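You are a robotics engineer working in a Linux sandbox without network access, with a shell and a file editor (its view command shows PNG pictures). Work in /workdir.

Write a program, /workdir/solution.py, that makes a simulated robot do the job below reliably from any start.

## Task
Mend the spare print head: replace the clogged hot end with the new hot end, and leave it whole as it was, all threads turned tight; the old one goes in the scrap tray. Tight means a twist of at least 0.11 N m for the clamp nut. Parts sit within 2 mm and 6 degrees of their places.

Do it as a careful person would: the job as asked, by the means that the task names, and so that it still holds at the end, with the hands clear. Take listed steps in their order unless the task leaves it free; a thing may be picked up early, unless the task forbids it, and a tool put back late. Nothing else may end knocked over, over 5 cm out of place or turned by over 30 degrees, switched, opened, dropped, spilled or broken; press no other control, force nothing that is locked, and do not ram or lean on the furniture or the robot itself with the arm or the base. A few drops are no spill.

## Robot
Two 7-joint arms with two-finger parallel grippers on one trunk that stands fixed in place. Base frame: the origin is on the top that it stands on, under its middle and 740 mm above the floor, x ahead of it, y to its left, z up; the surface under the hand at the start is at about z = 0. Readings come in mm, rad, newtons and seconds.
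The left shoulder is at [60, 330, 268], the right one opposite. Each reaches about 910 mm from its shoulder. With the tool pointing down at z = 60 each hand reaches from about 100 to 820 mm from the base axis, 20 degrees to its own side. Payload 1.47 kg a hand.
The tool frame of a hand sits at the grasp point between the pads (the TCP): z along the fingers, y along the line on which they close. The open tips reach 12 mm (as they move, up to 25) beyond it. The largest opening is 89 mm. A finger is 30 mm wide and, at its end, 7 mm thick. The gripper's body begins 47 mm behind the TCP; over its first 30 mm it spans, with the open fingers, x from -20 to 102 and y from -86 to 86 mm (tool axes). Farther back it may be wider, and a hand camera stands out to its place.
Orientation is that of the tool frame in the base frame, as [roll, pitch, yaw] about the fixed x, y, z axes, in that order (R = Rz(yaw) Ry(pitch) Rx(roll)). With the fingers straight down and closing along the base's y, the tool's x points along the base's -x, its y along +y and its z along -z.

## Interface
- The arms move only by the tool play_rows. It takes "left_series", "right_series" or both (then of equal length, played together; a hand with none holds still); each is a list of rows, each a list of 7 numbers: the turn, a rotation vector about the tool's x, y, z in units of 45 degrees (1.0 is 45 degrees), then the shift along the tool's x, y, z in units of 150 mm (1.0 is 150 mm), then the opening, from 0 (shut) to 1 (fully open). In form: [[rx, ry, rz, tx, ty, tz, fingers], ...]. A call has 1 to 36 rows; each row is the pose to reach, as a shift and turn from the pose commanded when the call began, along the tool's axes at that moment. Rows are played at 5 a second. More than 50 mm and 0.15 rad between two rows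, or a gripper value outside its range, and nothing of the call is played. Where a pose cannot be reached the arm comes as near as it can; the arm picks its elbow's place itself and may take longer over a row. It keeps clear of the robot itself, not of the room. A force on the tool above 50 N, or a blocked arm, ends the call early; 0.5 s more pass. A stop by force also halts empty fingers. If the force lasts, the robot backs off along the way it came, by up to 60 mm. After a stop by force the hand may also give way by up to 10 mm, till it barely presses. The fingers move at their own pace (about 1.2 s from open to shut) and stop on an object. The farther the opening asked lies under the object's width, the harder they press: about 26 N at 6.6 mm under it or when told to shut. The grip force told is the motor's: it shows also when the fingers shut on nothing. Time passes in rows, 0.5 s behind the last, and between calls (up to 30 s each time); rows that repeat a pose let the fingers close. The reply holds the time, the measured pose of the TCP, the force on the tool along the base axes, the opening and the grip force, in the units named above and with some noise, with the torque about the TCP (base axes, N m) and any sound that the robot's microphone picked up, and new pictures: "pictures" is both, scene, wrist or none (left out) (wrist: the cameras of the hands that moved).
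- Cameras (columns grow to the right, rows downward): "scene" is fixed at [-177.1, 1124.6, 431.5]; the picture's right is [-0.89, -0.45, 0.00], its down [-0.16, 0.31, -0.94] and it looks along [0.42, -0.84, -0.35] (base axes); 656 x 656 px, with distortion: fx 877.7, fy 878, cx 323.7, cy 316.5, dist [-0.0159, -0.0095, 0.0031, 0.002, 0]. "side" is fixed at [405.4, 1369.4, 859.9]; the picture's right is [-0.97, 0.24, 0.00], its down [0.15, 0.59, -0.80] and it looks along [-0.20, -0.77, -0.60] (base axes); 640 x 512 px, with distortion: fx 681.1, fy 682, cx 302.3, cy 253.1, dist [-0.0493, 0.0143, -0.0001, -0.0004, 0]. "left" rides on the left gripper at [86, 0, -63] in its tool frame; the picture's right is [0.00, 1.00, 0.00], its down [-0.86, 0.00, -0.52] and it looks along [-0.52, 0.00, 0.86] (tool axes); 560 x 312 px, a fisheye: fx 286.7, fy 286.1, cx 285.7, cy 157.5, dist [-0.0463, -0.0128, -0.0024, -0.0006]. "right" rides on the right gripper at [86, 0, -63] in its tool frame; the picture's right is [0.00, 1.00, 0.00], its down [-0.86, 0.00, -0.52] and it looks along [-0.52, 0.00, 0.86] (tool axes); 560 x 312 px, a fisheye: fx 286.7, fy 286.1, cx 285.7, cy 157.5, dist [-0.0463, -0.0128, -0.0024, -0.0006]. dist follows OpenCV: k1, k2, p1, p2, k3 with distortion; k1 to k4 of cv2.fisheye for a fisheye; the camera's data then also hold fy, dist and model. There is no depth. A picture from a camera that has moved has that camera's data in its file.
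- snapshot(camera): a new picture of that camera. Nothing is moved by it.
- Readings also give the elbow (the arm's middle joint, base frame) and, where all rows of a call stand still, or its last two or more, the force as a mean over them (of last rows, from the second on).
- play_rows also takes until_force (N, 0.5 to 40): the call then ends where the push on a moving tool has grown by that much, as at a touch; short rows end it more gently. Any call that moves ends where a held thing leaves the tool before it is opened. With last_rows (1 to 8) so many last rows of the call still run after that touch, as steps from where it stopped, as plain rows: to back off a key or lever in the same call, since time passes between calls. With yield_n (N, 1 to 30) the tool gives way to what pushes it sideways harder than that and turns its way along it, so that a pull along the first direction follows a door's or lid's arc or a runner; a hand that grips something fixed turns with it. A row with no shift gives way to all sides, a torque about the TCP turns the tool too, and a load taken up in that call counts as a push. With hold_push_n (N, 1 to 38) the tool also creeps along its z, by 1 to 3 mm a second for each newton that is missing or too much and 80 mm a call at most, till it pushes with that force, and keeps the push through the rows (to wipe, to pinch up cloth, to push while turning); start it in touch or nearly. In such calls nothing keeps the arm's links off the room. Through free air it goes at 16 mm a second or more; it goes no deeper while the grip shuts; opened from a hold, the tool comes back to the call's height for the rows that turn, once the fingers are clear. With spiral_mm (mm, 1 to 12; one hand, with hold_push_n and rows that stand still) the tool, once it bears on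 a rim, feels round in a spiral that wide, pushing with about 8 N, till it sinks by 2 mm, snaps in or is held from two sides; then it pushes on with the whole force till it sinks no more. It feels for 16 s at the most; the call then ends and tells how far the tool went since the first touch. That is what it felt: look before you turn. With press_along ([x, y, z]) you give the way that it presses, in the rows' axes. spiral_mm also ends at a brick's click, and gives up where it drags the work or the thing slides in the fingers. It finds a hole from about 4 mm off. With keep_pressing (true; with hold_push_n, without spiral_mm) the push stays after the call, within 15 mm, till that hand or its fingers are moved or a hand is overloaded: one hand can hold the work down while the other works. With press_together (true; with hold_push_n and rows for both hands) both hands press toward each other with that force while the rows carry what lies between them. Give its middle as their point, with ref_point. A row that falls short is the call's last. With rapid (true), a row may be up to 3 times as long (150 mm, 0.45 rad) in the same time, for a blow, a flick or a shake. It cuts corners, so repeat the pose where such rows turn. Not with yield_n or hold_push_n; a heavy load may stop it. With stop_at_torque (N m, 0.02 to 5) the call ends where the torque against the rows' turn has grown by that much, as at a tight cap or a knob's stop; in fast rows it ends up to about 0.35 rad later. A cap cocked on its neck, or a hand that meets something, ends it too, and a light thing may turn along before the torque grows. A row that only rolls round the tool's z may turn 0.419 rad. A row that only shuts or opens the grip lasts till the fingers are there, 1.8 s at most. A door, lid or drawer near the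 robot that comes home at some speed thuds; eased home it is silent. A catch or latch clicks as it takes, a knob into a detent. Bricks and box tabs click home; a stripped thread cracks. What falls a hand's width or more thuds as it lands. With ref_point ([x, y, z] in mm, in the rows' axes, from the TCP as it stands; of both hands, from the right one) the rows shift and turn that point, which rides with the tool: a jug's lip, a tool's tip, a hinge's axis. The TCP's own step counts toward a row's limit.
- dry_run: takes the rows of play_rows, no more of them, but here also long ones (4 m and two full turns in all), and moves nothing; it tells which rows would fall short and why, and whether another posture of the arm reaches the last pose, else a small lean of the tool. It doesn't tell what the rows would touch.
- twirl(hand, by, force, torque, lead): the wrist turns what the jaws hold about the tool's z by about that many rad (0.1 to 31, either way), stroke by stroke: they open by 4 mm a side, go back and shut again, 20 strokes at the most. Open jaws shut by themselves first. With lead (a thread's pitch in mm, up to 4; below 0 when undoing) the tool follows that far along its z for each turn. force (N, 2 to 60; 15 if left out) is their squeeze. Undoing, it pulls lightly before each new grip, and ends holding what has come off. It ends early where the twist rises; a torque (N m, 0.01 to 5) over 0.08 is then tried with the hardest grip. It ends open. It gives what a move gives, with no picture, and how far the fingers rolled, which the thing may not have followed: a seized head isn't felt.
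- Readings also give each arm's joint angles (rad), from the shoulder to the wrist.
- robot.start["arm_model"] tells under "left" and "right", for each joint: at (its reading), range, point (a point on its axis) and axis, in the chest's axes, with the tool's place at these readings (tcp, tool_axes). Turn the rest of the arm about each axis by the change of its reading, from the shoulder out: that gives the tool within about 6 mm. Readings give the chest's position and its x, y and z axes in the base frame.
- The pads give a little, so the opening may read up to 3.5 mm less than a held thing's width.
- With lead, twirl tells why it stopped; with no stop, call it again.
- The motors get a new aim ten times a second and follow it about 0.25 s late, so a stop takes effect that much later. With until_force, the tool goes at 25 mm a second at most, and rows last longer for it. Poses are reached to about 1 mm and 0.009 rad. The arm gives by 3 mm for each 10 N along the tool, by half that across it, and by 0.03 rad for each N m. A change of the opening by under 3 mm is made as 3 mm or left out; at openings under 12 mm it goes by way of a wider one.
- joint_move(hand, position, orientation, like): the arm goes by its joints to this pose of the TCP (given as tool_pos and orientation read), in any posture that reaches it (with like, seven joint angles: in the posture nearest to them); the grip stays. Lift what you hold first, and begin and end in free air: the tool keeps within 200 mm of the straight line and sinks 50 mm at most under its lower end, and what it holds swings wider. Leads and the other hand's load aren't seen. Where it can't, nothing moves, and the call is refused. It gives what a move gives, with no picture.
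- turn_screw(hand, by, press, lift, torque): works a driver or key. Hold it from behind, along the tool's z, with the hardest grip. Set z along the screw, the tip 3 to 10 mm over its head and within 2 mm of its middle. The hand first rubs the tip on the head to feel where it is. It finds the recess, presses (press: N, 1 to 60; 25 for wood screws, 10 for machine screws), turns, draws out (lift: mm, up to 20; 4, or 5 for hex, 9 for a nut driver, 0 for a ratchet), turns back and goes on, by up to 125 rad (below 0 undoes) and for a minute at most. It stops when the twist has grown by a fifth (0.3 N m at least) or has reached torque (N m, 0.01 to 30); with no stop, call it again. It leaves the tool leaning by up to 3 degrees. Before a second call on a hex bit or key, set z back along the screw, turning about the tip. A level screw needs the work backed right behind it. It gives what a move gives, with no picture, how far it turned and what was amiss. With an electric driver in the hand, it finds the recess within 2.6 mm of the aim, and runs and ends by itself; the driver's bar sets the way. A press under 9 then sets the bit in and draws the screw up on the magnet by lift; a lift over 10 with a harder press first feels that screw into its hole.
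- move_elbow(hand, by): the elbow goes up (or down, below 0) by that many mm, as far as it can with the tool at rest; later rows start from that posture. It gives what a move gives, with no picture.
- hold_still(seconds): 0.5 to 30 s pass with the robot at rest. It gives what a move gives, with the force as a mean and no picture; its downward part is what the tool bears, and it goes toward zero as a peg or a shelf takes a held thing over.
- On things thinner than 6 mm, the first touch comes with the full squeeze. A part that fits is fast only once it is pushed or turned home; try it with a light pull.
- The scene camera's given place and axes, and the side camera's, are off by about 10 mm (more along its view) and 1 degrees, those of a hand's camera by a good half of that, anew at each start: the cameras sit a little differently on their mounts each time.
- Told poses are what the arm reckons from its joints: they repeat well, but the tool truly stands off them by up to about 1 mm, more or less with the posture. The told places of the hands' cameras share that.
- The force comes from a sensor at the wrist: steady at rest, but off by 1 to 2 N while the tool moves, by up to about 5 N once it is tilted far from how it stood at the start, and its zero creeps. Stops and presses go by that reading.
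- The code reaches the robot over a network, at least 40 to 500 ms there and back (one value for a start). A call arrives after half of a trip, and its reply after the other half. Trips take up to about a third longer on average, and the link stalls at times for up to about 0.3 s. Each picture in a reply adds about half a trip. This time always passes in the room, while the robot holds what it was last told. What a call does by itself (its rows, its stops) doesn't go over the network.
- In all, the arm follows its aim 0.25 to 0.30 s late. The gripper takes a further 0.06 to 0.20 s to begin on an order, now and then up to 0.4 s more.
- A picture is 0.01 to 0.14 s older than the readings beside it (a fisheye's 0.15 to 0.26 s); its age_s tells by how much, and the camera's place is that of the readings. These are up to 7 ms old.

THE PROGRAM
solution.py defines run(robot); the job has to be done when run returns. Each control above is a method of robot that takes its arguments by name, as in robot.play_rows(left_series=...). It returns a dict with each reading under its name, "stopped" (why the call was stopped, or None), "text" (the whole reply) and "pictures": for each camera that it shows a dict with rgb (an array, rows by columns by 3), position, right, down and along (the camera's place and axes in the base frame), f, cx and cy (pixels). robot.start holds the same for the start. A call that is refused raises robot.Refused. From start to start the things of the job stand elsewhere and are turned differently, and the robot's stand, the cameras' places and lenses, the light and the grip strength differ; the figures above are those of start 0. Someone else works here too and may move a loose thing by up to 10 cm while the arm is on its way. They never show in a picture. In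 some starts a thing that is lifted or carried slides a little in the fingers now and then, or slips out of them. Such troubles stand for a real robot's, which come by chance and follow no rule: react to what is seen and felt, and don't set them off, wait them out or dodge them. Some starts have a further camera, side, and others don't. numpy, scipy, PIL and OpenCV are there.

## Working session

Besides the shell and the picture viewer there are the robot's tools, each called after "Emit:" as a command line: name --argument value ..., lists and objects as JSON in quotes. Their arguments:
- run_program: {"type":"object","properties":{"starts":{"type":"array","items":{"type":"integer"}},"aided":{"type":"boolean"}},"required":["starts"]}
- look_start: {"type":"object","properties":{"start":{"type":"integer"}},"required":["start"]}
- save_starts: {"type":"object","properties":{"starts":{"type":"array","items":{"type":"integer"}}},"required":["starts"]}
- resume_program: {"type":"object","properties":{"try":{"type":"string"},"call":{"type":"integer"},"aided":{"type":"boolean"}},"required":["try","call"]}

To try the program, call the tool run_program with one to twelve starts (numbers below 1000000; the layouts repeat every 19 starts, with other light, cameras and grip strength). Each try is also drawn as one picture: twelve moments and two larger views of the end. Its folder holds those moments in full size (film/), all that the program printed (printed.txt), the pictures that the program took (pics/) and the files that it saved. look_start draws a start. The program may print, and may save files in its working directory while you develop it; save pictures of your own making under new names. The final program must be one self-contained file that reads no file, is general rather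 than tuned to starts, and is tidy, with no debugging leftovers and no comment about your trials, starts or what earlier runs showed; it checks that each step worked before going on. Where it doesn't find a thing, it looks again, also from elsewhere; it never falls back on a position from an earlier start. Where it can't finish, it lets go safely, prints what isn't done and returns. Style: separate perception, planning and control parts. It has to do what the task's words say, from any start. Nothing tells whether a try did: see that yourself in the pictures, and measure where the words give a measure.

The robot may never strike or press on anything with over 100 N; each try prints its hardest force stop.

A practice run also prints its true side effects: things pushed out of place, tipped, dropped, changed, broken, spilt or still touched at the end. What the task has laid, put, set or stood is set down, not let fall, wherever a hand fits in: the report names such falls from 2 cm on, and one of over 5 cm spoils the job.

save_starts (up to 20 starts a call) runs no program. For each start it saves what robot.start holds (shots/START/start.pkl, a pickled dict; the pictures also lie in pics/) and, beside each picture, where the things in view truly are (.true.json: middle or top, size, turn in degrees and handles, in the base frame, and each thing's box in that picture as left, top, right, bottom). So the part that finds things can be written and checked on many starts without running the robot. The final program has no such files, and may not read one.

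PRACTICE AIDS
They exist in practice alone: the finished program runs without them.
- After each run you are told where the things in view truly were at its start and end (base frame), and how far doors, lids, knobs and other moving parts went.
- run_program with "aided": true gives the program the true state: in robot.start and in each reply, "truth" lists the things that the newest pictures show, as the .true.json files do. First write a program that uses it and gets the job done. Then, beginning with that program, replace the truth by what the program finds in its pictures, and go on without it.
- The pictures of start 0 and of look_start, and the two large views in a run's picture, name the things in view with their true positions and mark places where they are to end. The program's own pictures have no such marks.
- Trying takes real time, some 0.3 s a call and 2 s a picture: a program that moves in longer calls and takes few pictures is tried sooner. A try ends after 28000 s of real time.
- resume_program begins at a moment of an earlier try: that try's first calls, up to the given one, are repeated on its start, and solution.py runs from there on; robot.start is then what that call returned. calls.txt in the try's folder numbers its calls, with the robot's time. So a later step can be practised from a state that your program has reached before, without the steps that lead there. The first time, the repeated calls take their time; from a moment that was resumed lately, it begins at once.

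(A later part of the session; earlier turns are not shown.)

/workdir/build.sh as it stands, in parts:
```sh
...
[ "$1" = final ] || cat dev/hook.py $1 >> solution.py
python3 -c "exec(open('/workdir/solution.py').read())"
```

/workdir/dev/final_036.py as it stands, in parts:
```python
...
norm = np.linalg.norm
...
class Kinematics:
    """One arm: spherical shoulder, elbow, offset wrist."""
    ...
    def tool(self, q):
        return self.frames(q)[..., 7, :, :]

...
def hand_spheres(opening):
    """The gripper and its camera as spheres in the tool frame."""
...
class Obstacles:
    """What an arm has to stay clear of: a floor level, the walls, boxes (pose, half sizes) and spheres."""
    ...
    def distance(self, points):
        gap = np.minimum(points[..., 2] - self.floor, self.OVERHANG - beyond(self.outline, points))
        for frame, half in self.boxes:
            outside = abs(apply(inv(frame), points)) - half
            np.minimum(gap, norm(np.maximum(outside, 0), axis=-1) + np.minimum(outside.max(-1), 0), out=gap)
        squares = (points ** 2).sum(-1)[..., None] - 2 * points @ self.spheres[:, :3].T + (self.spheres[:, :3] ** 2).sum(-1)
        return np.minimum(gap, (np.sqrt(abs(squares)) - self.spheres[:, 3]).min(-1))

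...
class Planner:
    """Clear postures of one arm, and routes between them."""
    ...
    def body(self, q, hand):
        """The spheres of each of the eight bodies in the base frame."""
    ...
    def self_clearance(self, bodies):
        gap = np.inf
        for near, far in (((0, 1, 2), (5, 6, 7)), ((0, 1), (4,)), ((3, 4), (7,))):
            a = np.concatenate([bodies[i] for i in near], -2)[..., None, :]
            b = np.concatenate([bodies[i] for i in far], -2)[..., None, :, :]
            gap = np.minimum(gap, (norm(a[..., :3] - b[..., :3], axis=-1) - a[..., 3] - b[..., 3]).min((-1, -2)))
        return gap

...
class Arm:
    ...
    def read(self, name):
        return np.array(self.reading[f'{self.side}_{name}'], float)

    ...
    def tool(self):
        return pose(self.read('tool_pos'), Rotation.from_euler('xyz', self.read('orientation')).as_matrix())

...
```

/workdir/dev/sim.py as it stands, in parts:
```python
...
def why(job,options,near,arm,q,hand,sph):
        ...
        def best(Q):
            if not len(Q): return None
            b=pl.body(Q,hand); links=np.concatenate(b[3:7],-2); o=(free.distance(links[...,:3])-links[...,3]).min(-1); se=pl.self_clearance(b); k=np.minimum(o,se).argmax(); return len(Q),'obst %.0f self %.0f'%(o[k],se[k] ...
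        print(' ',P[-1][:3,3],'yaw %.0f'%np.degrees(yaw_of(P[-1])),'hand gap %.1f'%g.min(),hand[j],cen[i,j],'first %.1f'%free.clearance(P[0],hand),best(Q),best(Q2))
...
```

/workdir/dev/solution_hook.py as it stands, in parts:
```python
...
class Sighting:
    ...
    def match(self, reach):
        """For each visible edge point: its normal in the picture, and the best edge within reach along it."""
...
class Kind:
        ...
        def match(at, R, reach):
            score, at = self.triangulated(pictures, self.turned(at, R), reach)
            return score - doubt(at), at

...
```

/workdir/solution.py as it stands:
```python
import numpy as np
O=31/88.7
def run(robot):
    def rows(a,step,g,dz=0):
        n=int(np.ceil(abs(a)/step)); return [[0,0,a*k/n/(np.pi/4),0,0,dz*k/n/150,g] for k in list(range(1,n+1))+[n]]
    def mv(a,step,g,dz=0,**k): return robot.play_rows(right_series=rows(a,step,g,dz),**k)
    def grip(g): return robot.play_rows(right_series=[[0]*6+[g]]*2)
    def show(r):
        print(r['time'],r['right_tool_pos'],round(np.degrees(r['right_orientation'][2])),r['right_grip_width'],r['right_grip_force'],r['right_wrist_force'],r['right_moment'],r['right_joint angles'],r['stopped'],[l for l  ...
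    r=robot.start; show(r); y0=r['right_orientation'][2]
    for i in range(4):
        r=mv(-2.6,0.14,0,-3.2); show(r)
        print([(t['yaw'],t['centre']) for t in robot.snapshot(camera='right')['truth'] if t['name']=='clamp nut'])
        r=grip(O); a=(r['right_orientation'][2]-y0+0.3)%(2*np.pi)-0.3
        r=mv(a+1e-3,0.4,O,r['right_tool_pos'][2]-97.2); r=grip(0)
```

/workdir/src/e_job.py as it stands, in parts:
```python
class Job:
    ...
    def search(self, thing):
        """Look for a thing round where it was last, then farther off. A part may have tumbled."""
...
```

```bash
cd /workdir && cat src/c0_plan.py; grep -l "near the robot" runs/*/log.txt; for d in runs/035_start230 runs/030_start211 runs/030_start215; do grep -A3 "reach_over_nut" $d/log.txt | grep -o "travel.*\|q \[.*" | cut -c1-150; done
```

```text
# =============================================================================
# PLANNING
# =============================================================================

class Kinematics:
    """One arm: spherical shoulder, elbow, offset wrist."""
    UPPER = np.array([52.5, 0, 293])
    FORE = np.array([-77.5, 0, 342.5])
    WRIST = np.array([-76.0, 0, 247])

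    def __init__(self, start, side):
        model = start['arm_model'][side]
        self.shoulder = np.add(start['chest position'], model['point'][0])
        self.mirror = np.sign(model['axis'][0][2])
        self.sign = np.array([self.mirror, 1] * 3 + [self.mirror])
        self.low, self.high = np.array(model['range']).T

    def frames(self, q):
        """The frames of the base, the six links and the tool: (..., 8, 4, 4)."""
        q = np.asarray(q) * self.sign
        R = [np.broadcast_to(np.eye(3), q.shape[:-1] + (3, 3))]
        for i in range(7):
            R.append(R[-1] @ rot(1 if i % 2 else 2, q[..., i]))
        R[7] = R[7] @ rot(2, np.pi)
        shoulder = np.broadcast_to(self.shoulder, q.shape[:-1] + (3,))
        elbow = shoulder + R[3] @ self.UPPER
        wrist = elbow + R[4] @ self.FORE
        origins = [shoulder] * 4 + [elbow, wrist, wrist, wrist + R[6] @ self.WRIST]
        return pose(np.stack(origins, -2), np.stack(R, -3))

    def tool(self, q):
        return self.frames(q)[..., 7, :, :]

    def solve(self, T, roll):
        """The four postures (..., 4, 7) that reach T with a wrist roll; nan where none does."""
        q7 = np.asarray(roll) * self.mirror
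        R6 = T[..., :3, :3] @ rot(2, -np.pi - q7)
        reach = T[..., :3, 3] - R6 @ self.WRIST - self.shoulder
        q7 = np.broadcast_to(q7, reach.shape[:-1])
        a, b = norm(self.UPPER), norm(self.FORE)
        bend = np.arctan2(self.UPPER[0], self.UPPER[2]) - np.arctan2(self.FORE[0], self.FORE[2])
        postures = []
        with np.errstate(invalid='ignore', divide='ignore'):
            q4 = np.arccos(((reach ** 2).sum(-1) - a * a - b * b) / (2 * a * b)) + bend
            reach4 = rotate(rot(1, -q4), self.UPPER) + self.FORE
            reach6 = rotate(transposed(R6), reach)
            swing = np.arcsin(-reach6[..., 1] / reach4[..., 0])
            for q5 in (swing, np.pi - swing):
                reach5 = rotate(rot(2, -q5), reach4)
                q6 = np.arctan2(reach5[..., 0], reach5[..., 2]) - np.arctan2(reach6[..., 0], reach6[..., 2])
                R3 = R6 @ rot(1, -q6) @ rot(2, -q5) @ rot(1, -q4)
                for s in (1, -1):
                    q1 = np.arctan2(s * R3[..., 1, 2], s * R3[..., 0, 2])
                    q2 = s * np.arccos(np.clip(R3[..., 2, 2], -1, 1))
                    q3 = np.arctan2(s * R3[..., 2, 1], -s * R3[..., 2, 0])
                    postures.append(np.stack([q1, q2, q3, q4, wrap(q5), wrap(q6), q7], -1))
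        return np.stack(postures, -2) * self.sign

    def room(self, q):
        """How far postures are from the nearest joint limit."""
        return np.nan_to_num(np.minimum(q - self.low, self.high - q).min(-1), nan=-1.0)

    def postures(self, T):
        q = self.solve(T, np.linspace(-2.9, 2.9, 97)).reshape(-1, 7)
        return q[self.room(q) > 0.06]

    def follow(self, q, T):
        """For each posture the nearest one that reaches T; nan where there is none near."""
        rolls = q[:, 6:] + np.linspace(-0.3, 0.3, 13)
        found = self.solve(T, rolls).reshape(len(q), -1, 7)
        gap = np.where(self.room(found) > 0.04, norm(found - q[:, None], axis=-1), np.inf)
        best = found[np.arange(len(q)), gap.argmin(1)]
        best[gap.min(1) > 0.9] = np.nan
        return best


def beads(*knots):
    """Spheres (x, y, z, r) strung along a line of knots."""
    knots = np.array(knots, float)
    parts = [knots[:1]]
    for a, b in zip(knots, knots[1:]):
        count = int(np.ceil(norm((b - a)[:3]) / (0.9 * min(a[3], b[3]))))
        parts.append(np.linspace(a, b, count + 1)[1:])
    return np.vstack(parts)


# The right arm's base and links as spheres in their frames; the left arm is its mirror image.
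LINKS = (
    np.vstack([beads((0, 0, -250, 50), (0, 0, -110, 48), (0, 0, -30, 52)), [(0, 0, -290, 68), (-75, 0, -228, 30)]]),
    beads((0, -5, 0, 52), (0, 70, 0, 52)),
    beads((0, 70, 45, 52), (0, 70, 95, 52), (0, 0, 95, 48), (0, 0, 215, 43)),
    beads((-0, 0, 240, 42), (20, 22, 275, 42), (52.5, 22, 293, 42), (52.5, -55, 293, 42)),
    beads((0, -58, 0, 42), (-77, -65, 85, 42), (-77, 0, 85, 42), (-77, 0, 175, 42)),
    beads((0, -10, -150, 34), (0, -50, -110, 30), (0, -65, -60, 30), (0, -60, 0, 32)),
    np.vstack([beads((0, 0, 0, 42), (0, -35, 0, 42)), beads((-38, 0, 0, 41), (-76, 0, 0, 40), (-76, 0, 40, 40))]),
)
MAST = np.vstack([beads((0, 0, 15, 55), (0, 0, 55, 40)), beads((0, 0, 100, 24), (-160, 0, 700, 24)), [(-130, 0, 820, 90)]])
BRACKET = (shift(-26, 0, 86), np.array([98, 32, 12]))
OPEN = 88.7


def tip_reach(opening):
    """How far the finger tips reach beyond the TCP."""
    return np.interp(opening, (0, 20, 30, 44, 60, 75, OPEN), (24.3, 25.3, 24.9, 23.7, 21.3, 17.6, 12.4))


def hand_spheres(opening):
    """The gripper and its camera as spheres in the tool frame."""
    tip, half = tip_reach(opening), opening / 2
    knuckle = np.interp(opening, (0, 20, 44, OPEN), (54, 62, 72, 86)), np.interp(opening, (20, 44, OPEN), (-45, -52, -72))
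    side = [(x, half + 3.5, tip - 4.5, 4.5) for x in (-11, 0, 11)]
    side += [(x, half + 2, tip - 1.5, 1.5) for x in (-14, 14)]
    side += [(x, half + 7.5, tip - z, 9) for x in (-7, 7) for z in (20, 35)]
    side += [(0, half + 15, tip - 56, 17), (0, knuckle[0] - 15, knuckle[1], 18), (0, 28, -72, 26), (0, 20, -112, 35)]
    middle = [(0, 0, -70, 25), (0, 0, -145, 44), (0, 0, -175, 50), (-38, 0, -103, 26),
              (93, 0, -83, 22), (72, 0, -100, 14), (52, 0, -114, 14)]
    return np.vstack([side, np.multiply(side, (1, -1, 1, 1)), middle])


class Obstacles:
    """What an arm has to stay clear of: a floor level, the walls, boxes (pose, half sizes) and spheres."""
    OVERHANG = 45       # how far the arms may go beyond the outline of the bench

    def __init__(self, floor, outline, boxes, spheres):
        self.floor, self.outline, self.boxes = floor, outline, [BRACKET, *boxes]
        self.spheres = np.vstack([MAST, spheres])

    def distance(self, points):
        gap = np.minimum(points[..., 2] - self.floor, self.OVERHANG - beyond(self.outline, points))
        for frame, half in self.boxes:
            outside = abs(apply(inv(frame), points)) - half
            np.minimum(gap, norm(np.maximum(outside, 0), axis=-1) + np.minimum(outside.max(-1), 0), out=gap)
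        squares = (points ** 2).sum(-1)[..., None] - 2 * points @ self.spheres[:, :3].T + (self.spheres[:, :3] ** 2).sum(-1)
        return np.minimum(gap, (np.sqrt(abs(squares)) - self.spheres[:, 3]).min(-1))

    def clearance(self, tools, hand):
        """The least gap of a hand's spheres at each of these tool poses."""
        centres = hand[:, :3] @ transposed(tools[..., :3, :3]) + tools[..., None, :3, 3]
        return (self.distance(centres) - hand[:, 3]).min(-1)


def tilt_of(tools):
    """How far tools lean from pointing straight down."""
    return np.arccos(np.clip(-tools[..., 2, 2], -1, 1))


def waypoints(poses):
    """These poses, with more put between them until the steps are short."""
    dense = [poses[0]]
    for a, b in zip(poses, poses[1:]):
        way = untwist(inv(a) @ b)
        count = int(max(norm(way[:3]) / 55, norm(way[3:]) / 0.27)) + 1
        dense += [a @ twist(way * k / count) for k in range(1, count + 1)]
    return np.array(dense)


class Planner:
    """Clear postures of one arm, and routes between them."""
    MARGIN = 16.0
    SELF_MARGIN = 12.0          # on top of that, since the robot refuses to come close to itself
    EFFORT = np.array([1, 1, 0.7, 1, 0.7, 0.7, 0.4])

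    def __init__(self, kinematics):
        self.kin = kinematics
        self.links = [spheres * (1, kinematics.mirror, 1, 1) for spheres in LINKS]
        self.random = np.random.default_rng(0)
        self.shunned = []       # postures that the robot would not take

    def body(self, q, hand):
        """The spheres of each of the eight bodies in the base frame."""
        frames = self.kin.frames(q)
        bodies = []
        for i, spheres in enumerate(self.links + [hand]):
            centres = spheres[:, :3] @ transposed(frames[..., i, :3, :3]) + frames[..., i, None, :3, 3]
            radii = np.broadcast_to(spheres[:, 3:], centres.shape[:-1] + (1,))
            bodies.append(np.concatenate([centres, radii], -1))
        return bodies

    def self_clearance(self, bodies):
        gap = np.inf
        for near, far in (((0, 1, 2), (5, 6, 7)), ((0, 1), (4,)), ((3, 4), (7,))):
            a = np.concatenate([bodies[i] for i in near], -2)[..., None, :]
            b = np.concatenate([bodies[i] for i in far], -2)[..., None, :, :]
            gap = np.minimum(gap, (norm(a[..., :3] - b[..., :3], axis=-1) - a[..., 3] - b[..., 3]).min((-1, -2)))
        return gap

    def arm_clearance(self, q, hand, obstacles):
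        """The least gap of the links to the obstacles, and of the arm and hand to themselves."""
        bodies = self.body(q, hand)
        links = np.concatenate(bodies[3:7], -2)
        gap = np.minimum((obstacles.distance(links[..., :3]) - links[..., 3]).min(-1),
                         self.self_clearance(bodies) - self.SELF_MARGIN)
        for posture in self.shunned:
            gap = np.minimum(gap, 50 * norm((q - posture) * self.EFFORT, axis=-1))
        return gap

    def clearance(self, q, hand, obstacles):
        """The least gap of the whole arm in each of these postures."""
        return np.concatenate([np.minimum(self.arm_clearance(batch, hand, obstacles), obstacles.clearance(self.kin.tool(batch), hand))
                               for batch in np.array_split(q, len(q) // 200 + 1)])

    def rate(self, q, poses, hand, obstacles):
        """The cost of working through these tool poses from each posture; inf where it can't be done."""
        cost = np.zeros(len(q))
        for T in poses:
            live = np.isfinite(cost)
            if not live.any():
                break
            after = self.kin.follow(q[live], T)
            gap = np.nan_to_num(self.arm_clearance(after, hand, obstacles), nan=-1.0)
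            strain = np.maximum(0, 35 - gap) / 8 + 15 * np.maximum(0, 0.3 - self.kin.room(after))
            cost[live] = np.maximum(cost[live], np.where(gap > 10, strain, np.inf))
            q = q.copy()
            q[live] = after
        return cost

    def entries(self, poses, hand, obstacles):
        """The postures at the first pose from which all the poses can be worked through, with their costs."""
        q = self.kin.postures(poses[0])
        cost = self.rate(q, poses, hand, obstacles)
        return q[np.isfinite(cost)], cost[np.isfinite(cost)]

    def route(self, start, goals, costs, hand, obstacles):
        """Waypoints from start to the cheapest goal in reach, and its index. The tool leans no more than it has to."""
        own = self.clearance(start[None], hand, obstacles)[0]
        costs = costs + np.where(self.clearance(goals, hand, obstacles) > min(own, 4), 0, np.inf)
        distances = norm((goals - start) * self.EFFORT, axis=1)

        def passable(a, b):
            q = np.linspace(a, b, int(abs(b - a).max() / 0.035) + 2)
            tools = self.kin.tool(q)
            if tilt_of(tools).max() > max(tilt, tilt_of(tools[[0, -1]]).max() + 0.1):
                return False
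            # Close to either end the route may be as tight as that end is.
            way = np.r_[0, np.cumsum(norm(np.diff(tools[:, :3, 3], axis=0), axis=1))]
            gap = self.clearance(q, hand, obstacles)
            need = np.minimum(np.minimum(gap[0] + way / 10, gap[-1] + (way[-1] - way) / 10) - 1.5, self.MARGIN)
            return (gap >= need).all()

        tilt, direct = 0.6, costs + distances
        for i in np.argsort(direct)[:12]:
            if direct[i] < direct.min() + 1 and passable(start, goals[i]):
                return [goals[i]], i
        chosen = np.union1d(np.argsort(costs + 0.15 * distances)[:150], np.argsort(direct)[:50])
        chosen = chosen[np.isfinite(costs[chosen])]
        for count, tilt in ((4000, 0.6), (8000, 1.35), (20000, 1.5)) if len(chosen) else ():
            anchors = self.kin.tool(np.vstack([start, goals[chosen]]))[:, :3, 3]
            nodes = np.vstack([start, goals[chosen], self.roadmap(anchors, count, tilt, hand, obstacles)])
            path = self.search(nodes, costs[chosen], passable)
            if path:
                return self.shorten(nodes[path], passable)[1:], chosen[path[-1] - 1]
        raise OutOfReach('no clear way for the arm')

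    def roadmap(self, anchors, count, tilt, hand, obstacles):
        """Clear postures with the tool pointing down or leaning by up to tilt, over the anchors and all round."""
        uniform = self.random.uniform
        places = uniform((-150, -450, 130), (550, 450, 600), (count, 3)) + self.kin.shoulder * (0, 1, 0)
        near = count // 4
        places[:near] = anchors[0] + uniform((-60, -60, 0), (60, 60, 220), (near, 3))
        places[near:2 * near] = self.random.choice(anchors[1:], near) + uniform((-60, -60, 0), (60, 60, 220), (near, 3))
        lean = rot(1, np.maximum(0, uniform(-0.5, tilt - 0.1, count)))
        tools = pose(places, rot(2, uniform(-np.pi, np.pi, count)) @ lean @ rot(2, uniform(-np.pi, np.pi, count))) @ DOWN
        q = self.kin.solve(tools, uniform(-2.9, 2.9, count)).reshape(-1, 7)
        q = self.random.permutation(q[self.kin.room(q) > 0.08])[:count // 2]
        return q[self.clearance(q, hand, obstacles) > self.MARGIN]

    def search(self, nodes, goal_costs, passable):
        """The cheapest way from node 0 to one of the next nodes, checking only the edges that it takes."""
        count = len(nodes)
        lengths, neighbours = cKDTree(nodes * self.EFFORT).query(nodes * self.EFFORT, min(count, 40))
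        graph = csr_matrix((lengths.ravel() ** 1.2 + 0.01, neighbours.ravel(), np.arange(count + 1) * lengths.shape[1]))
        graph = graph.maximum(graph.T).tocsr()
        checked = set()
        for _ in range(400):
            distance, before = csgraph.dijkstra(graph, indices=0, return_predecessors=True)
            total = distance[1:len(goal_costs) + 1] + goal_costs
            if not np.isfinite(total.min()):
                break
            path = [1 + total.argmin()]
            while path[0]:
                path.insert(0, before[path[0]])
            edges = set(zip(path, path[1:]))
            if edges <= checked:
                return path
            for a, b in edges - checked:
                if passable(nodes[a], nodes[b]):
                    checked.add((a, b))
                else:
                    graph[a, b] = graph[b, a] = np.inf
        return None

    @staticmethod
    def shorten(path, passable):
        kept, i = [path[0]], 0
        while i < len(path) - 1:
            i = next(j for j in range(len(path) - 1, i, -1) if j == i + 1 or passable(path[i], path[j]))
            kept.append(path[i])
        return kept

travel [90] [print_head] -> 4 q [2.2, -1.46, -0.94, 2.91, -0.92, 1.59, -0.17]
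travel [90] [print_head] -> 3 q [-0.32, 0.98, 2.06, 2.69, 2.25, -1.24, -2.57]
travel [90] [print_head] -> 14 q [2.15, -1.4, -0.91, 2.92, -0.89, 1.53, 2.59]
travel [90] [print_head] -> 3 q [-0.32, 0.99, 2.06, 2.68, 2.25, -1.24, -2.58]
travel [90] [print_head] -> 3 q [-0.97, 0.85, 2.25, 2.78, -0.71, 1.11, 0.02]
travel [90] [print_head] -> 3 q [2.32, -1.0, -1.0, 2.75, -0.84, 1.23, 0.14]
```

```bash
cd /workdir && cp dev/final_036.py solution.py && cat > dev/t25.py <<'E'
import pickle
exec(open('/workdir/solution.py').read())
D=pickle.load(open('/workdir/runs/035_start230/pics.pkl','rb'))
kin=Kinematics(D['start'],'right'); P=Planner(kin)
print(kin.low,kin.high)
def rep(q):
    q=np.array(q); B=P.body(q,hand_spheres(31)); out=[]
    for i in range(8):
        for j in range(i+2,8):
            a,b=B[i][:,None],B[j][None]; g=(norm(a[...,:3]-b[...,:3],axis=-1)-a[...,3]-b[...,3]).min()
            if g<70: out.append('%d-%d:%.0f'%(i,j,g))
    O=Obstacles(-500,np.array([[1,0,-5000.]]),[],np.zeros((0,4)))
    print(q, 'self %.0f'%P.self_clearance(B),' '.join(out),'| mast',[int((O.distance(b[:,:3])-b[:,3]).min()) for b in B], kin.tool(q)[:3,3].round())
rep([-0.822, 1.77, 1.958, 2.958, -1.225, 1.836, -0.07])
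rep([-0.843, 1.731, 1.958, 2.96, -1.215, 1.798, -1.908])
rep([-0.82, 1.778, 1.955, 2.958, -1.232, 1.847, -2.637])
rep([-0.653, 2.054, 1.969, 2.925, -1.292, 2.143, -3.068])
rep([2.2, -1.46, -0.94, 2.91, -0.92, 1.59, -0.17])
rep([-0.32, 0.98, 2.06, 2.69, 2.25, -1.24, -2.57])
E
python3 dev/t25.py; for d in runs/035_start230 runs/030_start211; do grep -A75 " unscrew" $d/log.txt | grep " p20 " | grep -o "q \[[^]]*\]" | tr '\n' ' '; echo; done; grep -ih "blocked\|REFUSED" runs/*/log.txt | cut -c1-250 | head -20
```

```text
[-3.05433 -2.02458 -3.05433 -0.05236 -3.05433 -1.65806 -3.05433] [3.05433 2.05949 3.05433 3.15905 3.05433 3.10669 3.05433]
[-0.822  1.77   1.958  2.958 -1.225  1.836 -0.07 ] self 27 0-2:-19 1-6:38 1-7:48 2-4:13 2-5:27 2-6:55 5-7:39 | mast [214, 244, 280, 466, 371, 274, 166, 66] [ 139. -135.   98.]
[-0.843  1.731  1.958  2.96  -1.215  1.798 -1.908] self 27 0-2:-18 0-7:54 1-6:38 1-7:46 2-4:12 2-5:27 2-6:55 5-7:39 | mast [214, 245, 283, 471, 375, 275, 167, 71] [ 139. -135.   97.]
[-0.82   1.778  1.955  2.958 -1.232  1.847 -2.637] self 27 0-2:-19 0-7:63 1-6:38 1-7:35 2-4:13 2-5:27 2-6:55 2-7:43 5-7:39 | mast [214, 244, 280, 465, 370, 274, 166, 98] [ 140. -135.   97.]
[-0.653  2.054  1.969  2.925 -1.292  2.143 -3.068] self 34 0-2:-23 1-6:48 1-7:44 2-4:19 2-5:34 2-6:62 2-7:46 5-7:39 | mast [214, 233, 259, 409, 331, 269, 164, 108] [ 139. -135.  101.]
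[ 2.2  -1.46 -0.94  2.91 -0.92  1.59 -0.17] self 99 0-2:-14 2-4:25 5-7:39 | mast [214, 267, 338, 502, 404, 287, 176, 82] [ 138. -134.  140.]
[-0.32  0.98  2.06  2.69  2.25 -1.24 -2.57] self 38 0-2:-7 1-6:67 1-7:38 2-4:25 2-5:60 2-6:58 2-7:40 4-6:17 4-7:59 5-7:32 | mast [214, 214, 244, 439, 273, 116, 105, 104] [ 140. -137.  138.]
q [2.3, -1.8, -1.2, 3.0, -1.2, 1.8, -2.6] q [2.3, -1.8, -1.2, 3.0, -1.2, 1.8, -2.6] q [2.3, -1.8, -1.2, 3.0, -1.2, 1.8, -2.6] q [2.3, -1.7, -1.2, 3.0, -1.2, 1.8, -2.6] q [2.3, -1.8, -1.2, 3.0, -1.2, 1.8, -2.7] q [2.3, -1.8, -1.2, 3.0, -1.2, 1.8, -2.6] q [2.3, -1.7, -1.2, 3.0, -1.2, 1.8, -2.7] q [2.3, -1.7, -1.2, 3.0, -1.2, 1.8, -2.7] q [2.3, -1.7, -1.2, 3.0, -1.2, 1.8, -2.7] q [2.3, -1.7, -1.2, 3.0, -1.2, 1.8, -2.7] q [2.3, -1.7, -1.2, 3.0, -1.2, 1.8, -2.6] 
q [2.3, -1.7, -1.2, 3.0, -1.2, 1.8, 0.1] q [2.3, -1.7, -1.2, 3.0, -1.2, 1.8, 0.1] q [2.3, -1.7, -1.2, 3.0, -1.2, 1.8, 0.1] q [2.3, -1.7, -1.2, 3.0, -1.2, 1.8, 0.1] q [2.3, -1.7, -1.2, 3.0, -1.2, 1.8, 0.1] q [2.3, -1.7, -1.2, 3.0, -1.2, 1.8, 0.1] q [2.3, -1.7, -1.2, 3.0, -1.2, 1.8, 0.1] q [2.3, -1.7, -1.2, 3.0, -1.2, 1.8, 0.1] q [2.3, -1.7, -1.2, 3.0, -1.2, 1.8, 0.1] q [2.3, -1.7, -1.2, 3.0, -1.2, 1.8, 0.1] q [2.3, -1.7, -1.2, 3.0, -1.2, 1.8, 0.1] 
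    #295 joint_move REFUSED it found no way there; nothing moved
    #317 joint_move REFUSED it found no way there; nothing moved
    #326 joint_move REFUSED it found no way there; nothing moved
    #328 joint_move REFUSED it found no way there; nothing moved
    #329 joint_move REFUSED it found no way there; nothing moved
    #331 joint_move REFUSED it found no way there; nothing moved
    #333 joint_move REFUSED it found no way there; nothing moved
   #335 joint_move REFUSED it found no way there; nothing moved
    #341 joint_move REFUSED it found no way there; nothing moved
    #347 joint_move REFUSED it found no way there; nothing moved
    #351 joint_move REFUSED it found no way there; nothing moved
    #353 joint_move REFUSED it found no way there; nothing moved
    #354 joint_move REFUSED it found no way there; nothing moved
    #360 joint_move REFUSED it found no way there; nothing moved
    #362 joint_move REFUSED it found no way there; nothing moved
    #364 joint_move REFUSED it found no way there; nothing moved
    #365 joint_move REFUSED it found no way there; nothing moved
    #369 joint_move REFUSED it found no way there; nothing moved
    #370 joint_move REFUSED it found no way there; nothing moved
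    #371 joint_move REFUSED it found no way there; nothing moved
```

```bash
cd /workdir && cat >> dev/t25.py <<'E'
rep([2.32, -1.77, -1.184, 2.958, -1.225, 1.836, -2.6])
rep([2.32, -1.77, -1.184, 2.958, -1.225, 1.836, -0.07])
import glob,re,collections
rows=[]
for f in sorted(glob.glob('/workdir/runs/03[05]*/log.txt')):
    D=pickle.load(open(f.replace('log.txt','pics.pkl'),'rb'))
    Ps={s:Planner(Kinematics(D['start'],s)) for s in ('left','right')}
    best=(999,)
    for l in open(f):
        m=re.match(r'\s*#(\d+) t\d+ p\d+ (?:\{.*?\})?\[(.*?)\] yaw \S+ w (\S+) .* q \[(.*?)\]',l)
        if not m: continue
        q=np.array(eval(m.group(4))); p=np.array(eval(m.group(2)))
        s=min(Ps,key=lambda s:norm(Ps[s].kin.tool(q)[:3,3]-p))
        g=Ps[s].self_clearance(Ps[s].body(q,hand_spheres(float(m.group(3)))))
        rows.append(g); best=min(best,(round(float(g)),m.group(1),s,q.tolist()))
    print(f.split('/')[-2],best)
print(np.percentile(rows,[0.1,1,5,10,25,50]))
E
python3 dev/t25.py | tail -28; cat dev/sim.py
```

```text
[-0.32  0.98  2.06  2.69  2.25 -1.24 -2.57] self 38 0-2:-7 1-6:67 1-7:38 2-4:25 2-5:60 2-6:58 2-7:40 4-6:17 4-7:59 5-7:32 | mast [214, 214, 244, 439, 273, 116, 105, 104] [ 140. -137.  138.]
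[ 2.32  -1.77  -1.184  2.958 -1.225  1.836 -2.6  ] self 60 0-2:-19 0-7:60 2-4:25 5-7:39 | mast [214, 267, 341, 466, 371, 274, 166, 96] [ 139. -135.   98.]
[ 2.32  -1.77  -1.184  2.958 -1.225  1.836 -0.07 ] self 92 0-2:-19 2-4:25 5-7:39 | mast [214, 267, 341, 466, 371, 274, 166, 65] [ 139. -135.   98.]
030_start209 (25, '205', 'left', [1.0, -0.7, -0.9, 2.9, 2.5, -0.9, -2.4])
030_start210 (28, '213', 'left', [1.6, 0.7, -2.3, 2.9, -2.5, -0.9, 1.9])
030_start211 (26, '371', 'right', [-0.3, 1.0, 1.9, 2.8, 2.1, -1.1, -2.5])
030_start212 (7, '299', 'left', [0.8, -1.0, -0.6, 3.0, 2.5, -1.0, -2.3])
030_start213 (21, '261', 'left', [1.8, 0.7, -1.8, 2.9, -2.1, -0.8, -1.7])
030_start214 (30, '237', 'left', [2.2, -0.8, -0.7, 2.8, 2.6, -1.1, -2.7])
030_start215 (34, '210', 'right', [-0.5, 1.5, 1.8, 2.9, -1.3, 1.6, 1.5])
030_start216 (53, '235', 'left', [2.4, -1.1, -1.1, 3.1, -1.2, 1.0, -0.6])
030_start217 (27, '245', 'left', [1.4, -0.6, -0.7, 2.8, 2.7, -1.0, -2.0])
030_start218 (42, '238', 'left', [2.6, 0.7, -1.6, 2.8, -2.3, -0.8, 0.1])
030_start219 (30, '199', 'left', [2.5, -0.3, -1.1, 2.9, 2.6, -0.5, -2.5])
030_start220 (29, '266', 'left', [1.0, -0.7, -0.8, 2.9, 2.5, -0.9, -2.4])
035_start221 (8, '469', 'left', [1.9, 0.1, 0.2, 2.8, -3.0, -0.5, -1.3])
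035_start222 (34, '212', 'left', [1.6, -0.6, -0.9, 2.9, 2.5, -0.8, -1.8])
035_start223 (34, '184', 'left', [2.1, 0.7, -2.1, 2.9, -2.4, -0.9, 2.4])
035_start224 (99, '157', 'left', [2.2, -1.0, -0.8, 2.9, -0.7, 1.2, 2.5])
035_start225 (24, '192', 'left', [1.3, -0.7, -0.9, 2.9, 2.5, -0.9, -2.1])
035_start226 (34, '223', 'left', [1.6, -0.6, -0.9, 2.9, 2.5, -0.8, -1.8])
035_start227 (99, '156', 'left', [2.2, -1.0, -0.8, 2.9, -0.7, 1.2, 2.5])
035_start228 (32, '468', 'left', [1.6, -1.3, -1.1, 2.8, 2.2, -1.5, -2.7])
035_start229 (21, '340', 'left', [1.0, -0.4, -0.6, 2.9, 2.6, -0.8, -2.2])
035_start230 (24, '477', 'right', [-0.6, 0.4, 2.0, 2.7, 2.6, -0.8, -0.5])
035_start231 (25, '209', 'left', [1.0, -0.7, -0.9, 2.9, 2.5, -0.9, -2.4])
035_start232 (16, '244', 'left', [1.8, -0.3, -1.2, 2.8, 2.6, -0.6, 0.4])
[10.0609539  26.14499199 40.1406335  43.8250189  56.99735977 75.81860373]
exec(open('/workdir/dev/lib.py').read())
SC=pickle.load(open('/workdir/dev/scenes.pkl','rb'))
class FArm(Arm):
    def __init__(s,robot,side):
        s._q=np.array(robot.start[side+'_joint angles']); s._w=88.7; s.kin=Kinematics(robot.start,side); super().__init__(robot,side); s.dist=0; s.tilt=0
    tool=property(lambda s:s.kin.tool(s._q)); q=property(lambda s:s._q); width=property(lambda s:s._w)
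    def line(s,T,**k):
        for X in waypoints([s.tool,T])[1:]:
            q=s.kin.follow(s._q[None],X)[0]
            if np.isnan(q).any(): EV.append('short'); break
            s._q=q
        s.aim=s.tool
    def fingers(s,o): s.opening=o; s._w=o if o else 22
    def follow(s,way):
        for g in way:
            s.dist+=abs(g-s._q).max()
            if s.load and tilt_of(s.kin.tool(np.linspace(s._q,g,20))).max()>.7: EV.append('tilt')
            s._q=g
        s.aim=s.tool
    def picture(s): return None
class FJob(Job):
    def picture(s): return None
    def survey(s):
        for a in s.arms: a.line(raised(a.aim,max(0,370-a.tool[2,3])))
    def sight_load(s): return type('P',(),{'tool':s.arm.tool})
    def home_in(s,part,grip): s.arm.line(part.at@grip); return True
    def sits_well(s,p): return True
    def shut_on(s,part): s.arm.fingers(0); return True
    def lower(s,goal,h,b): s.arm.line(goal); return 0
    def insert(s,part,seat,proud=0): s.arm.line(part.carrier(s.scene.head.at@seat)); return s.scene.head.at
    def inspect(s,part): part.at=s.scene.head.at@part.seat; s.arm.line(raised(s.arm.aim,30)); return np.zeros(6),None
    def confirm(s,t,p): t.at=p[0]; return any(s.can_travel(s.scene.views(t.middle,d)) for d in (230,320)) or EV.append('noview') or True
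    def calibrate(s,t):
        if len(list(s.look_round(t,(260,185,185,260))))<4: raise Trouble('cal')
        s.arm.camera.calibrated=True
    def change_hands(s): EV.append('swap'); super().change_hands()
    def unfitness(s,a): u=super().unfitness(a); EV.append('%.1f'%u); return u
    def unscrew(s):
        n=s.scene.nut; s.arm.fingers(n.hold.opening); g,a=s.reach_over_nut(False); EV.append('%.1f'%a); s.arm.line(n.at@g); s.arm.line(n.at@g@turn(a)); s.arm.take(n,inv(n.grip)); s.rise()
    def fit_nut(s,n):
        g,a=s.reach_over_nut(True); EV.append('%.1f'%a); s.arm.line(s.scene.head.at@NUT_SEAT@g); s.arm.release(); n.seated=True; return True
    def travel(s,o,near=()):
        try: return super().travel(o,near)
        except OutOfReach as e:
            if near or s.arm.load: EV.append('!'+str(e)[9:13]); global LAST; LAST=(s,o,near,s.arm,s.arm.q,s.arm.hand,s.other.spheres()); WHY and why(*LAST)
            raise
Arm=FArm; Thing.spot=lambda *a:True; heater_roll=lambda *a:0; fuse=lambda s,g,*a,**k:g
class Sighting:
    def __init__(s,*a,**k): s.picture=None
Thing.spot=lambda *a:Sighting()
Part.measure_held=lambda *a:True
WHY=False
def why(job,options,near,arm,q,hand,sph):
    sc=job.scene; pl=arm.planner; print('WHY',arm.side,[t.name for t in near],len(options),'other tool',job.other.tool[:3,3])
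    for c,poses in sorted(options,key=lambda o:o[0])[:5]:
        P=waypoints(poses); ob=sc.obstacles(sph,near); free=sc.obstacles(sph)
        cen=hand[:,:3]@transposed(P[:,:3,:3])+P[:,None,:3,3]; g=ob.distance(cen)-hand[:,3]; i,j=np.unravel_index(g.argmin(),g.shape)
        Q=arm.kin.postures(P[0]); Q2=arm.kin.postures(P[-1])
        def best(Q):
            if not len(Q): return None
            b=pl.body(Q,hand); links=np.concatenate(b[3:7],-2); o=(free.distance(links[...,:3])-links[...,3]).min(-1); se=pl.self_clearance(b); k=np.minimum(o,se).argmax(); return len(Q),'obst %.0f self %.0f'%(o[k],se[k]),Q[k].round(1).tolist()
        print(' ',P[-1][:3,3],'yaw %.0f'%np.degrees(yaw_of(P[-1])),'hand gap %.1f'%g.min(),hand[j],cen[i,j],'first %.1f'%free.clearance(P[0],hand),best(Q),best(Q2))
    raise Trouble('why')
def make(n,seed=0):
    S=SC[n]; tr=S['truth']
    class Rb: start=S['start']; Refused=ZeroDivisionError
    job=FJob(Rb); sc=job.scene; sc.bench.bare=S['bare']; sc.outline=S['outline']; rng=np.random.default_rng(seed+100*n)
    LF=[flat(*t['centre'][:2],0,np.radians(t['yaw']+90))@shift(-96.5) for k,t in tr.items() if k[0]=='leaflet']
    if n==7: LF=[flat(-68,149,0,np.pi)]
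    if n==15: LF=[flat(-66,57,0,np.pi)]
    sc.leaflets=LF; sc.bench.leaflets=lambda:LF
    g=lambda nm,z:flat(*tr[nm]['centre'][:2],z,np.radians(tr[nm]['yaw']+90))
    at={sc.head:g('fan shroud',0)@shift(2),sc.new:g('new hot end',11),sc.tray:g('scrap tray',0)@turn(np.pi/2)}
    if seed:
        room=ndimage.distance_transform_edt(S['bare'])*4; pts=sc.bench.cells[room>35]; pts=pts[norm(pts-at[sc.new][:3,3],axis=1)<110]
        if len(pts): at[sc.new]=flat(*rng.choice(pts)[:2],11,rng.uniform(-3.2,3.2))
        for a in job.arms: a.planner.random=rng
    sc.candidates=lambda t,p,a=None:[at[t]]
    return job
def sim(n,seed=0):
    global EV; EV=[]; job=make(n,seed); t0=time.time()
    try:
        for k,(name,step) in enumerate(job.steps()): EV.append('|'); step()
    except Trouble as e: EV.append('FAIL '+str(e))
    print(n,seed,job.arm.side[0],' '.join(EV),'rad %.0f cpu %.0f MB %d'%(sum(a.dist for a in job.arms),time.time()-t0,__import__('resource').getrusage(0).ru_maxrss//1024),flush=True)
    return job
if __name__=='__main__' and sys.argv[0].endswith('sim.py'):
    def f(a): sim(*a)
    seeds=eval(sys.argv[1]); ns=[int(a) for a in sys.argv[2:]] or sorted(SC)
    with multiprocessing.Pool(2) as P: P.map(f,[(n,s) for n in ns for s in seeds],1)
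```

```bash
cd /workdir && cat > dev/t26.py <<'E'
import pickle,glob,re,collections
exec(open('/workdir/solution.py').read())
D=pickle.load(open('/workdir/runs/035_start230/pics.pkl','rb'))
P=Planner(Kinematics(D['start'],'right'))
T=[];R=[];REF=[]
for f in sorted(glob.glob('/workdir/runs/0*/log.txt')):
    for l in open(f):
        m=re.search(r' q \[(.*?)\]',l)
        if m: (T if 'travel' in l else R).append(eval(m.group(1)))
def pairs(Q):
    B=P.body(np.array(Q),hand_spheres(31)); out={}
    for i,j in ((2,4),(1,4),(0,4),(2,5),(1,5),(0,5),(1,6),(2,6),(0,6),(0,7),(1,7),(2,7)):
        a,b=B[i][:,:,None],B[j][:,None]; out[i,j]=(norm(a[...,:3]-b[...,:3],axis=-1)-a[...,3]-b[...,3]).min((1,2))
    return out
for name,Q in (('travel',T),('rows',np.unique(R,axis=0))):
    Q=np.array(Q); o=pairs(Q); print(name,len(Q))
    for k,v in o.items(): print(' ',k,np.sort(v)[[0,1,2,4,9,19]].round(),Q[v.argmin()])
o=pairs([[0,0,a,b,c,1,0] for a in (1.96,) for b in (2.7,2.8,2.9,2.96,3.05) for c in (-1.2,)]); print(o[2,4],o[2,5])
for b in (2.8,2.96,3.1): print(b,pairs([[0,0,a,b,-1.2,1,0] for a in np.arange(-3,3.1,.5)])[2,4].round())
E
python3 dev/t26.py
```

```text
travel 1569
  (2, 4) [25. 25. 25. 25. 25. 25.] [ 2.62  0.45 -2.49  2.53 -2.63 -1.46  0.35]
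  (1, 4) [ 81.  82.  83.  85.  98. 100.] [-0.7  -1.4   0.61  3.04  0.6   1.48 -0.1 ]
  (0, 4) [123. 123. 123. 124. 126. 138.] [-0.68 -1.41  0.6   3.04  0.59  1.5  -0.1 ]
  (2, 5) [29. 29. 37. 38. 46. 51.] [-0.7  -1.72  0.91  2.92  0.95  1.86  0.  ]
  (1, 5) [36. 36. 50. 51. 62. 71.] [-0.7  -1.72  0.91  2.92  0.95  1.86  0.  ]
  (0, 5) [ 82.  82.  83.  87. 106. 111.] [-0.7  -1.4   0.61  3.04  0.6   1.48 -0.1 ]
  (1, 6) [44. 45. 45. 49. 50. 61.] [ 2.09 -0.56 -0.49  2.88  2.78 -0.8  -1.75]
  (2, 6) [58. 60. 61. 67. 70. 82.] [-0.32  0.98  2.06  2.69  2.25 -1.24 -2.57]
  (0, 6) [59. 67. 67. 68. 75. 86.] [ 2.09 -0.56 -0.49  2.88  2.78 -0.8  -1.75]
  (0, 7) [21. 23. 23. 26. 29. 33.] [-0.87 -0.58 -0.64  2.79  2.97 -0.96  2.75]
  (1, 7) [21. 22. 23. 24. 26. 29.] [-0.87 -0.58 -0.64  2.79  2.97 -0.96  2.75]
  (2, 7) [30. 32. 35. 36. 46. 61.] [ 0.26 -0.59 -0.96  2.48  2.92 -1.49  0.62]
rows 2412
  (2, 4) [18. 18. 18. 25. 25. 25.] [-0.5  1.6  1.8  2.9 -1.4  1.7  1.6]
  (1, 4) [81. 81. 81. 85. 85. 86.] [-0.5  1.6  1.8  2.9 -1.4  1.7  1.6]
  (0, 4) [ 96.  96.  97.  98. 102. 113.] [ 2.1 -1.4 -1.5  3.1 -1.2  1.5 -0.4]
  (2, 5) [26. 26. 26. 26. 34. 51.] [-0.2  1.1  1.9  2.8  2.1 -1.3 -2.4]
  (1, 5) [21. 38. 38. 38. 53. 64.] [ 0.8 -0.9 -0.6  3.1  2.3 -0.8 -2.2]
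  (0, 5) [45. 73. 77. 80. 95. 99.] [ 0.8 -0.9 -0.6  3.1  2.3 -0.8 -2.2]
  (1, 6) [13. 25. 31. 36. 41. 42.] [ 0.8 -0.9 -0.6  3.1  2.3 -0.8 -2.2]
  (2, 6) [36. 37. 37. 37. 37. 51.] [-0.2  1.1  1.9  2.8  2.1 -1.3 -2.4]
  (0, 6) [26. 37. 39. 40. 51. 57.] [ 0.8 -0.9 -0.6  3.1  2.3 -0.8 -2.2]
  (0, 7) [-1.  9.  9. 10. 11. 19.] [ 2.7 -1.2 -1.6  2.8  2.3 -1.3 -1.8]
  (1, 7) [ 7. 10. 16. 20. 25. 28.] [ 0.8 -1.  -0.6  3.   2.5 -1.  -2.3]
  (2, 7) [24. 25. 28. 28. 28. 42.] [-1.3 -1.1  1.2  2.8 -2.1 -1.3  2.7]
[25.47284734 25.47284734 23.30638142 12.42931439 -3.88964202] [76.1956904  57.44952303 38.44486922 26.95872561  9.68772297]
2.8 [25. 25. 25. 25. 25. 25. 25. 25. 25. 25. 25. 25. 25.]
2.96 [25. 25. 25. 25. 25. 25. 25. 25. 21.  5. 14. 25. 25.]
3.1 [ 25.  25.  25.  25.  25.  25.  25.  25.  -4. -22. -11.  19.  25.]
```

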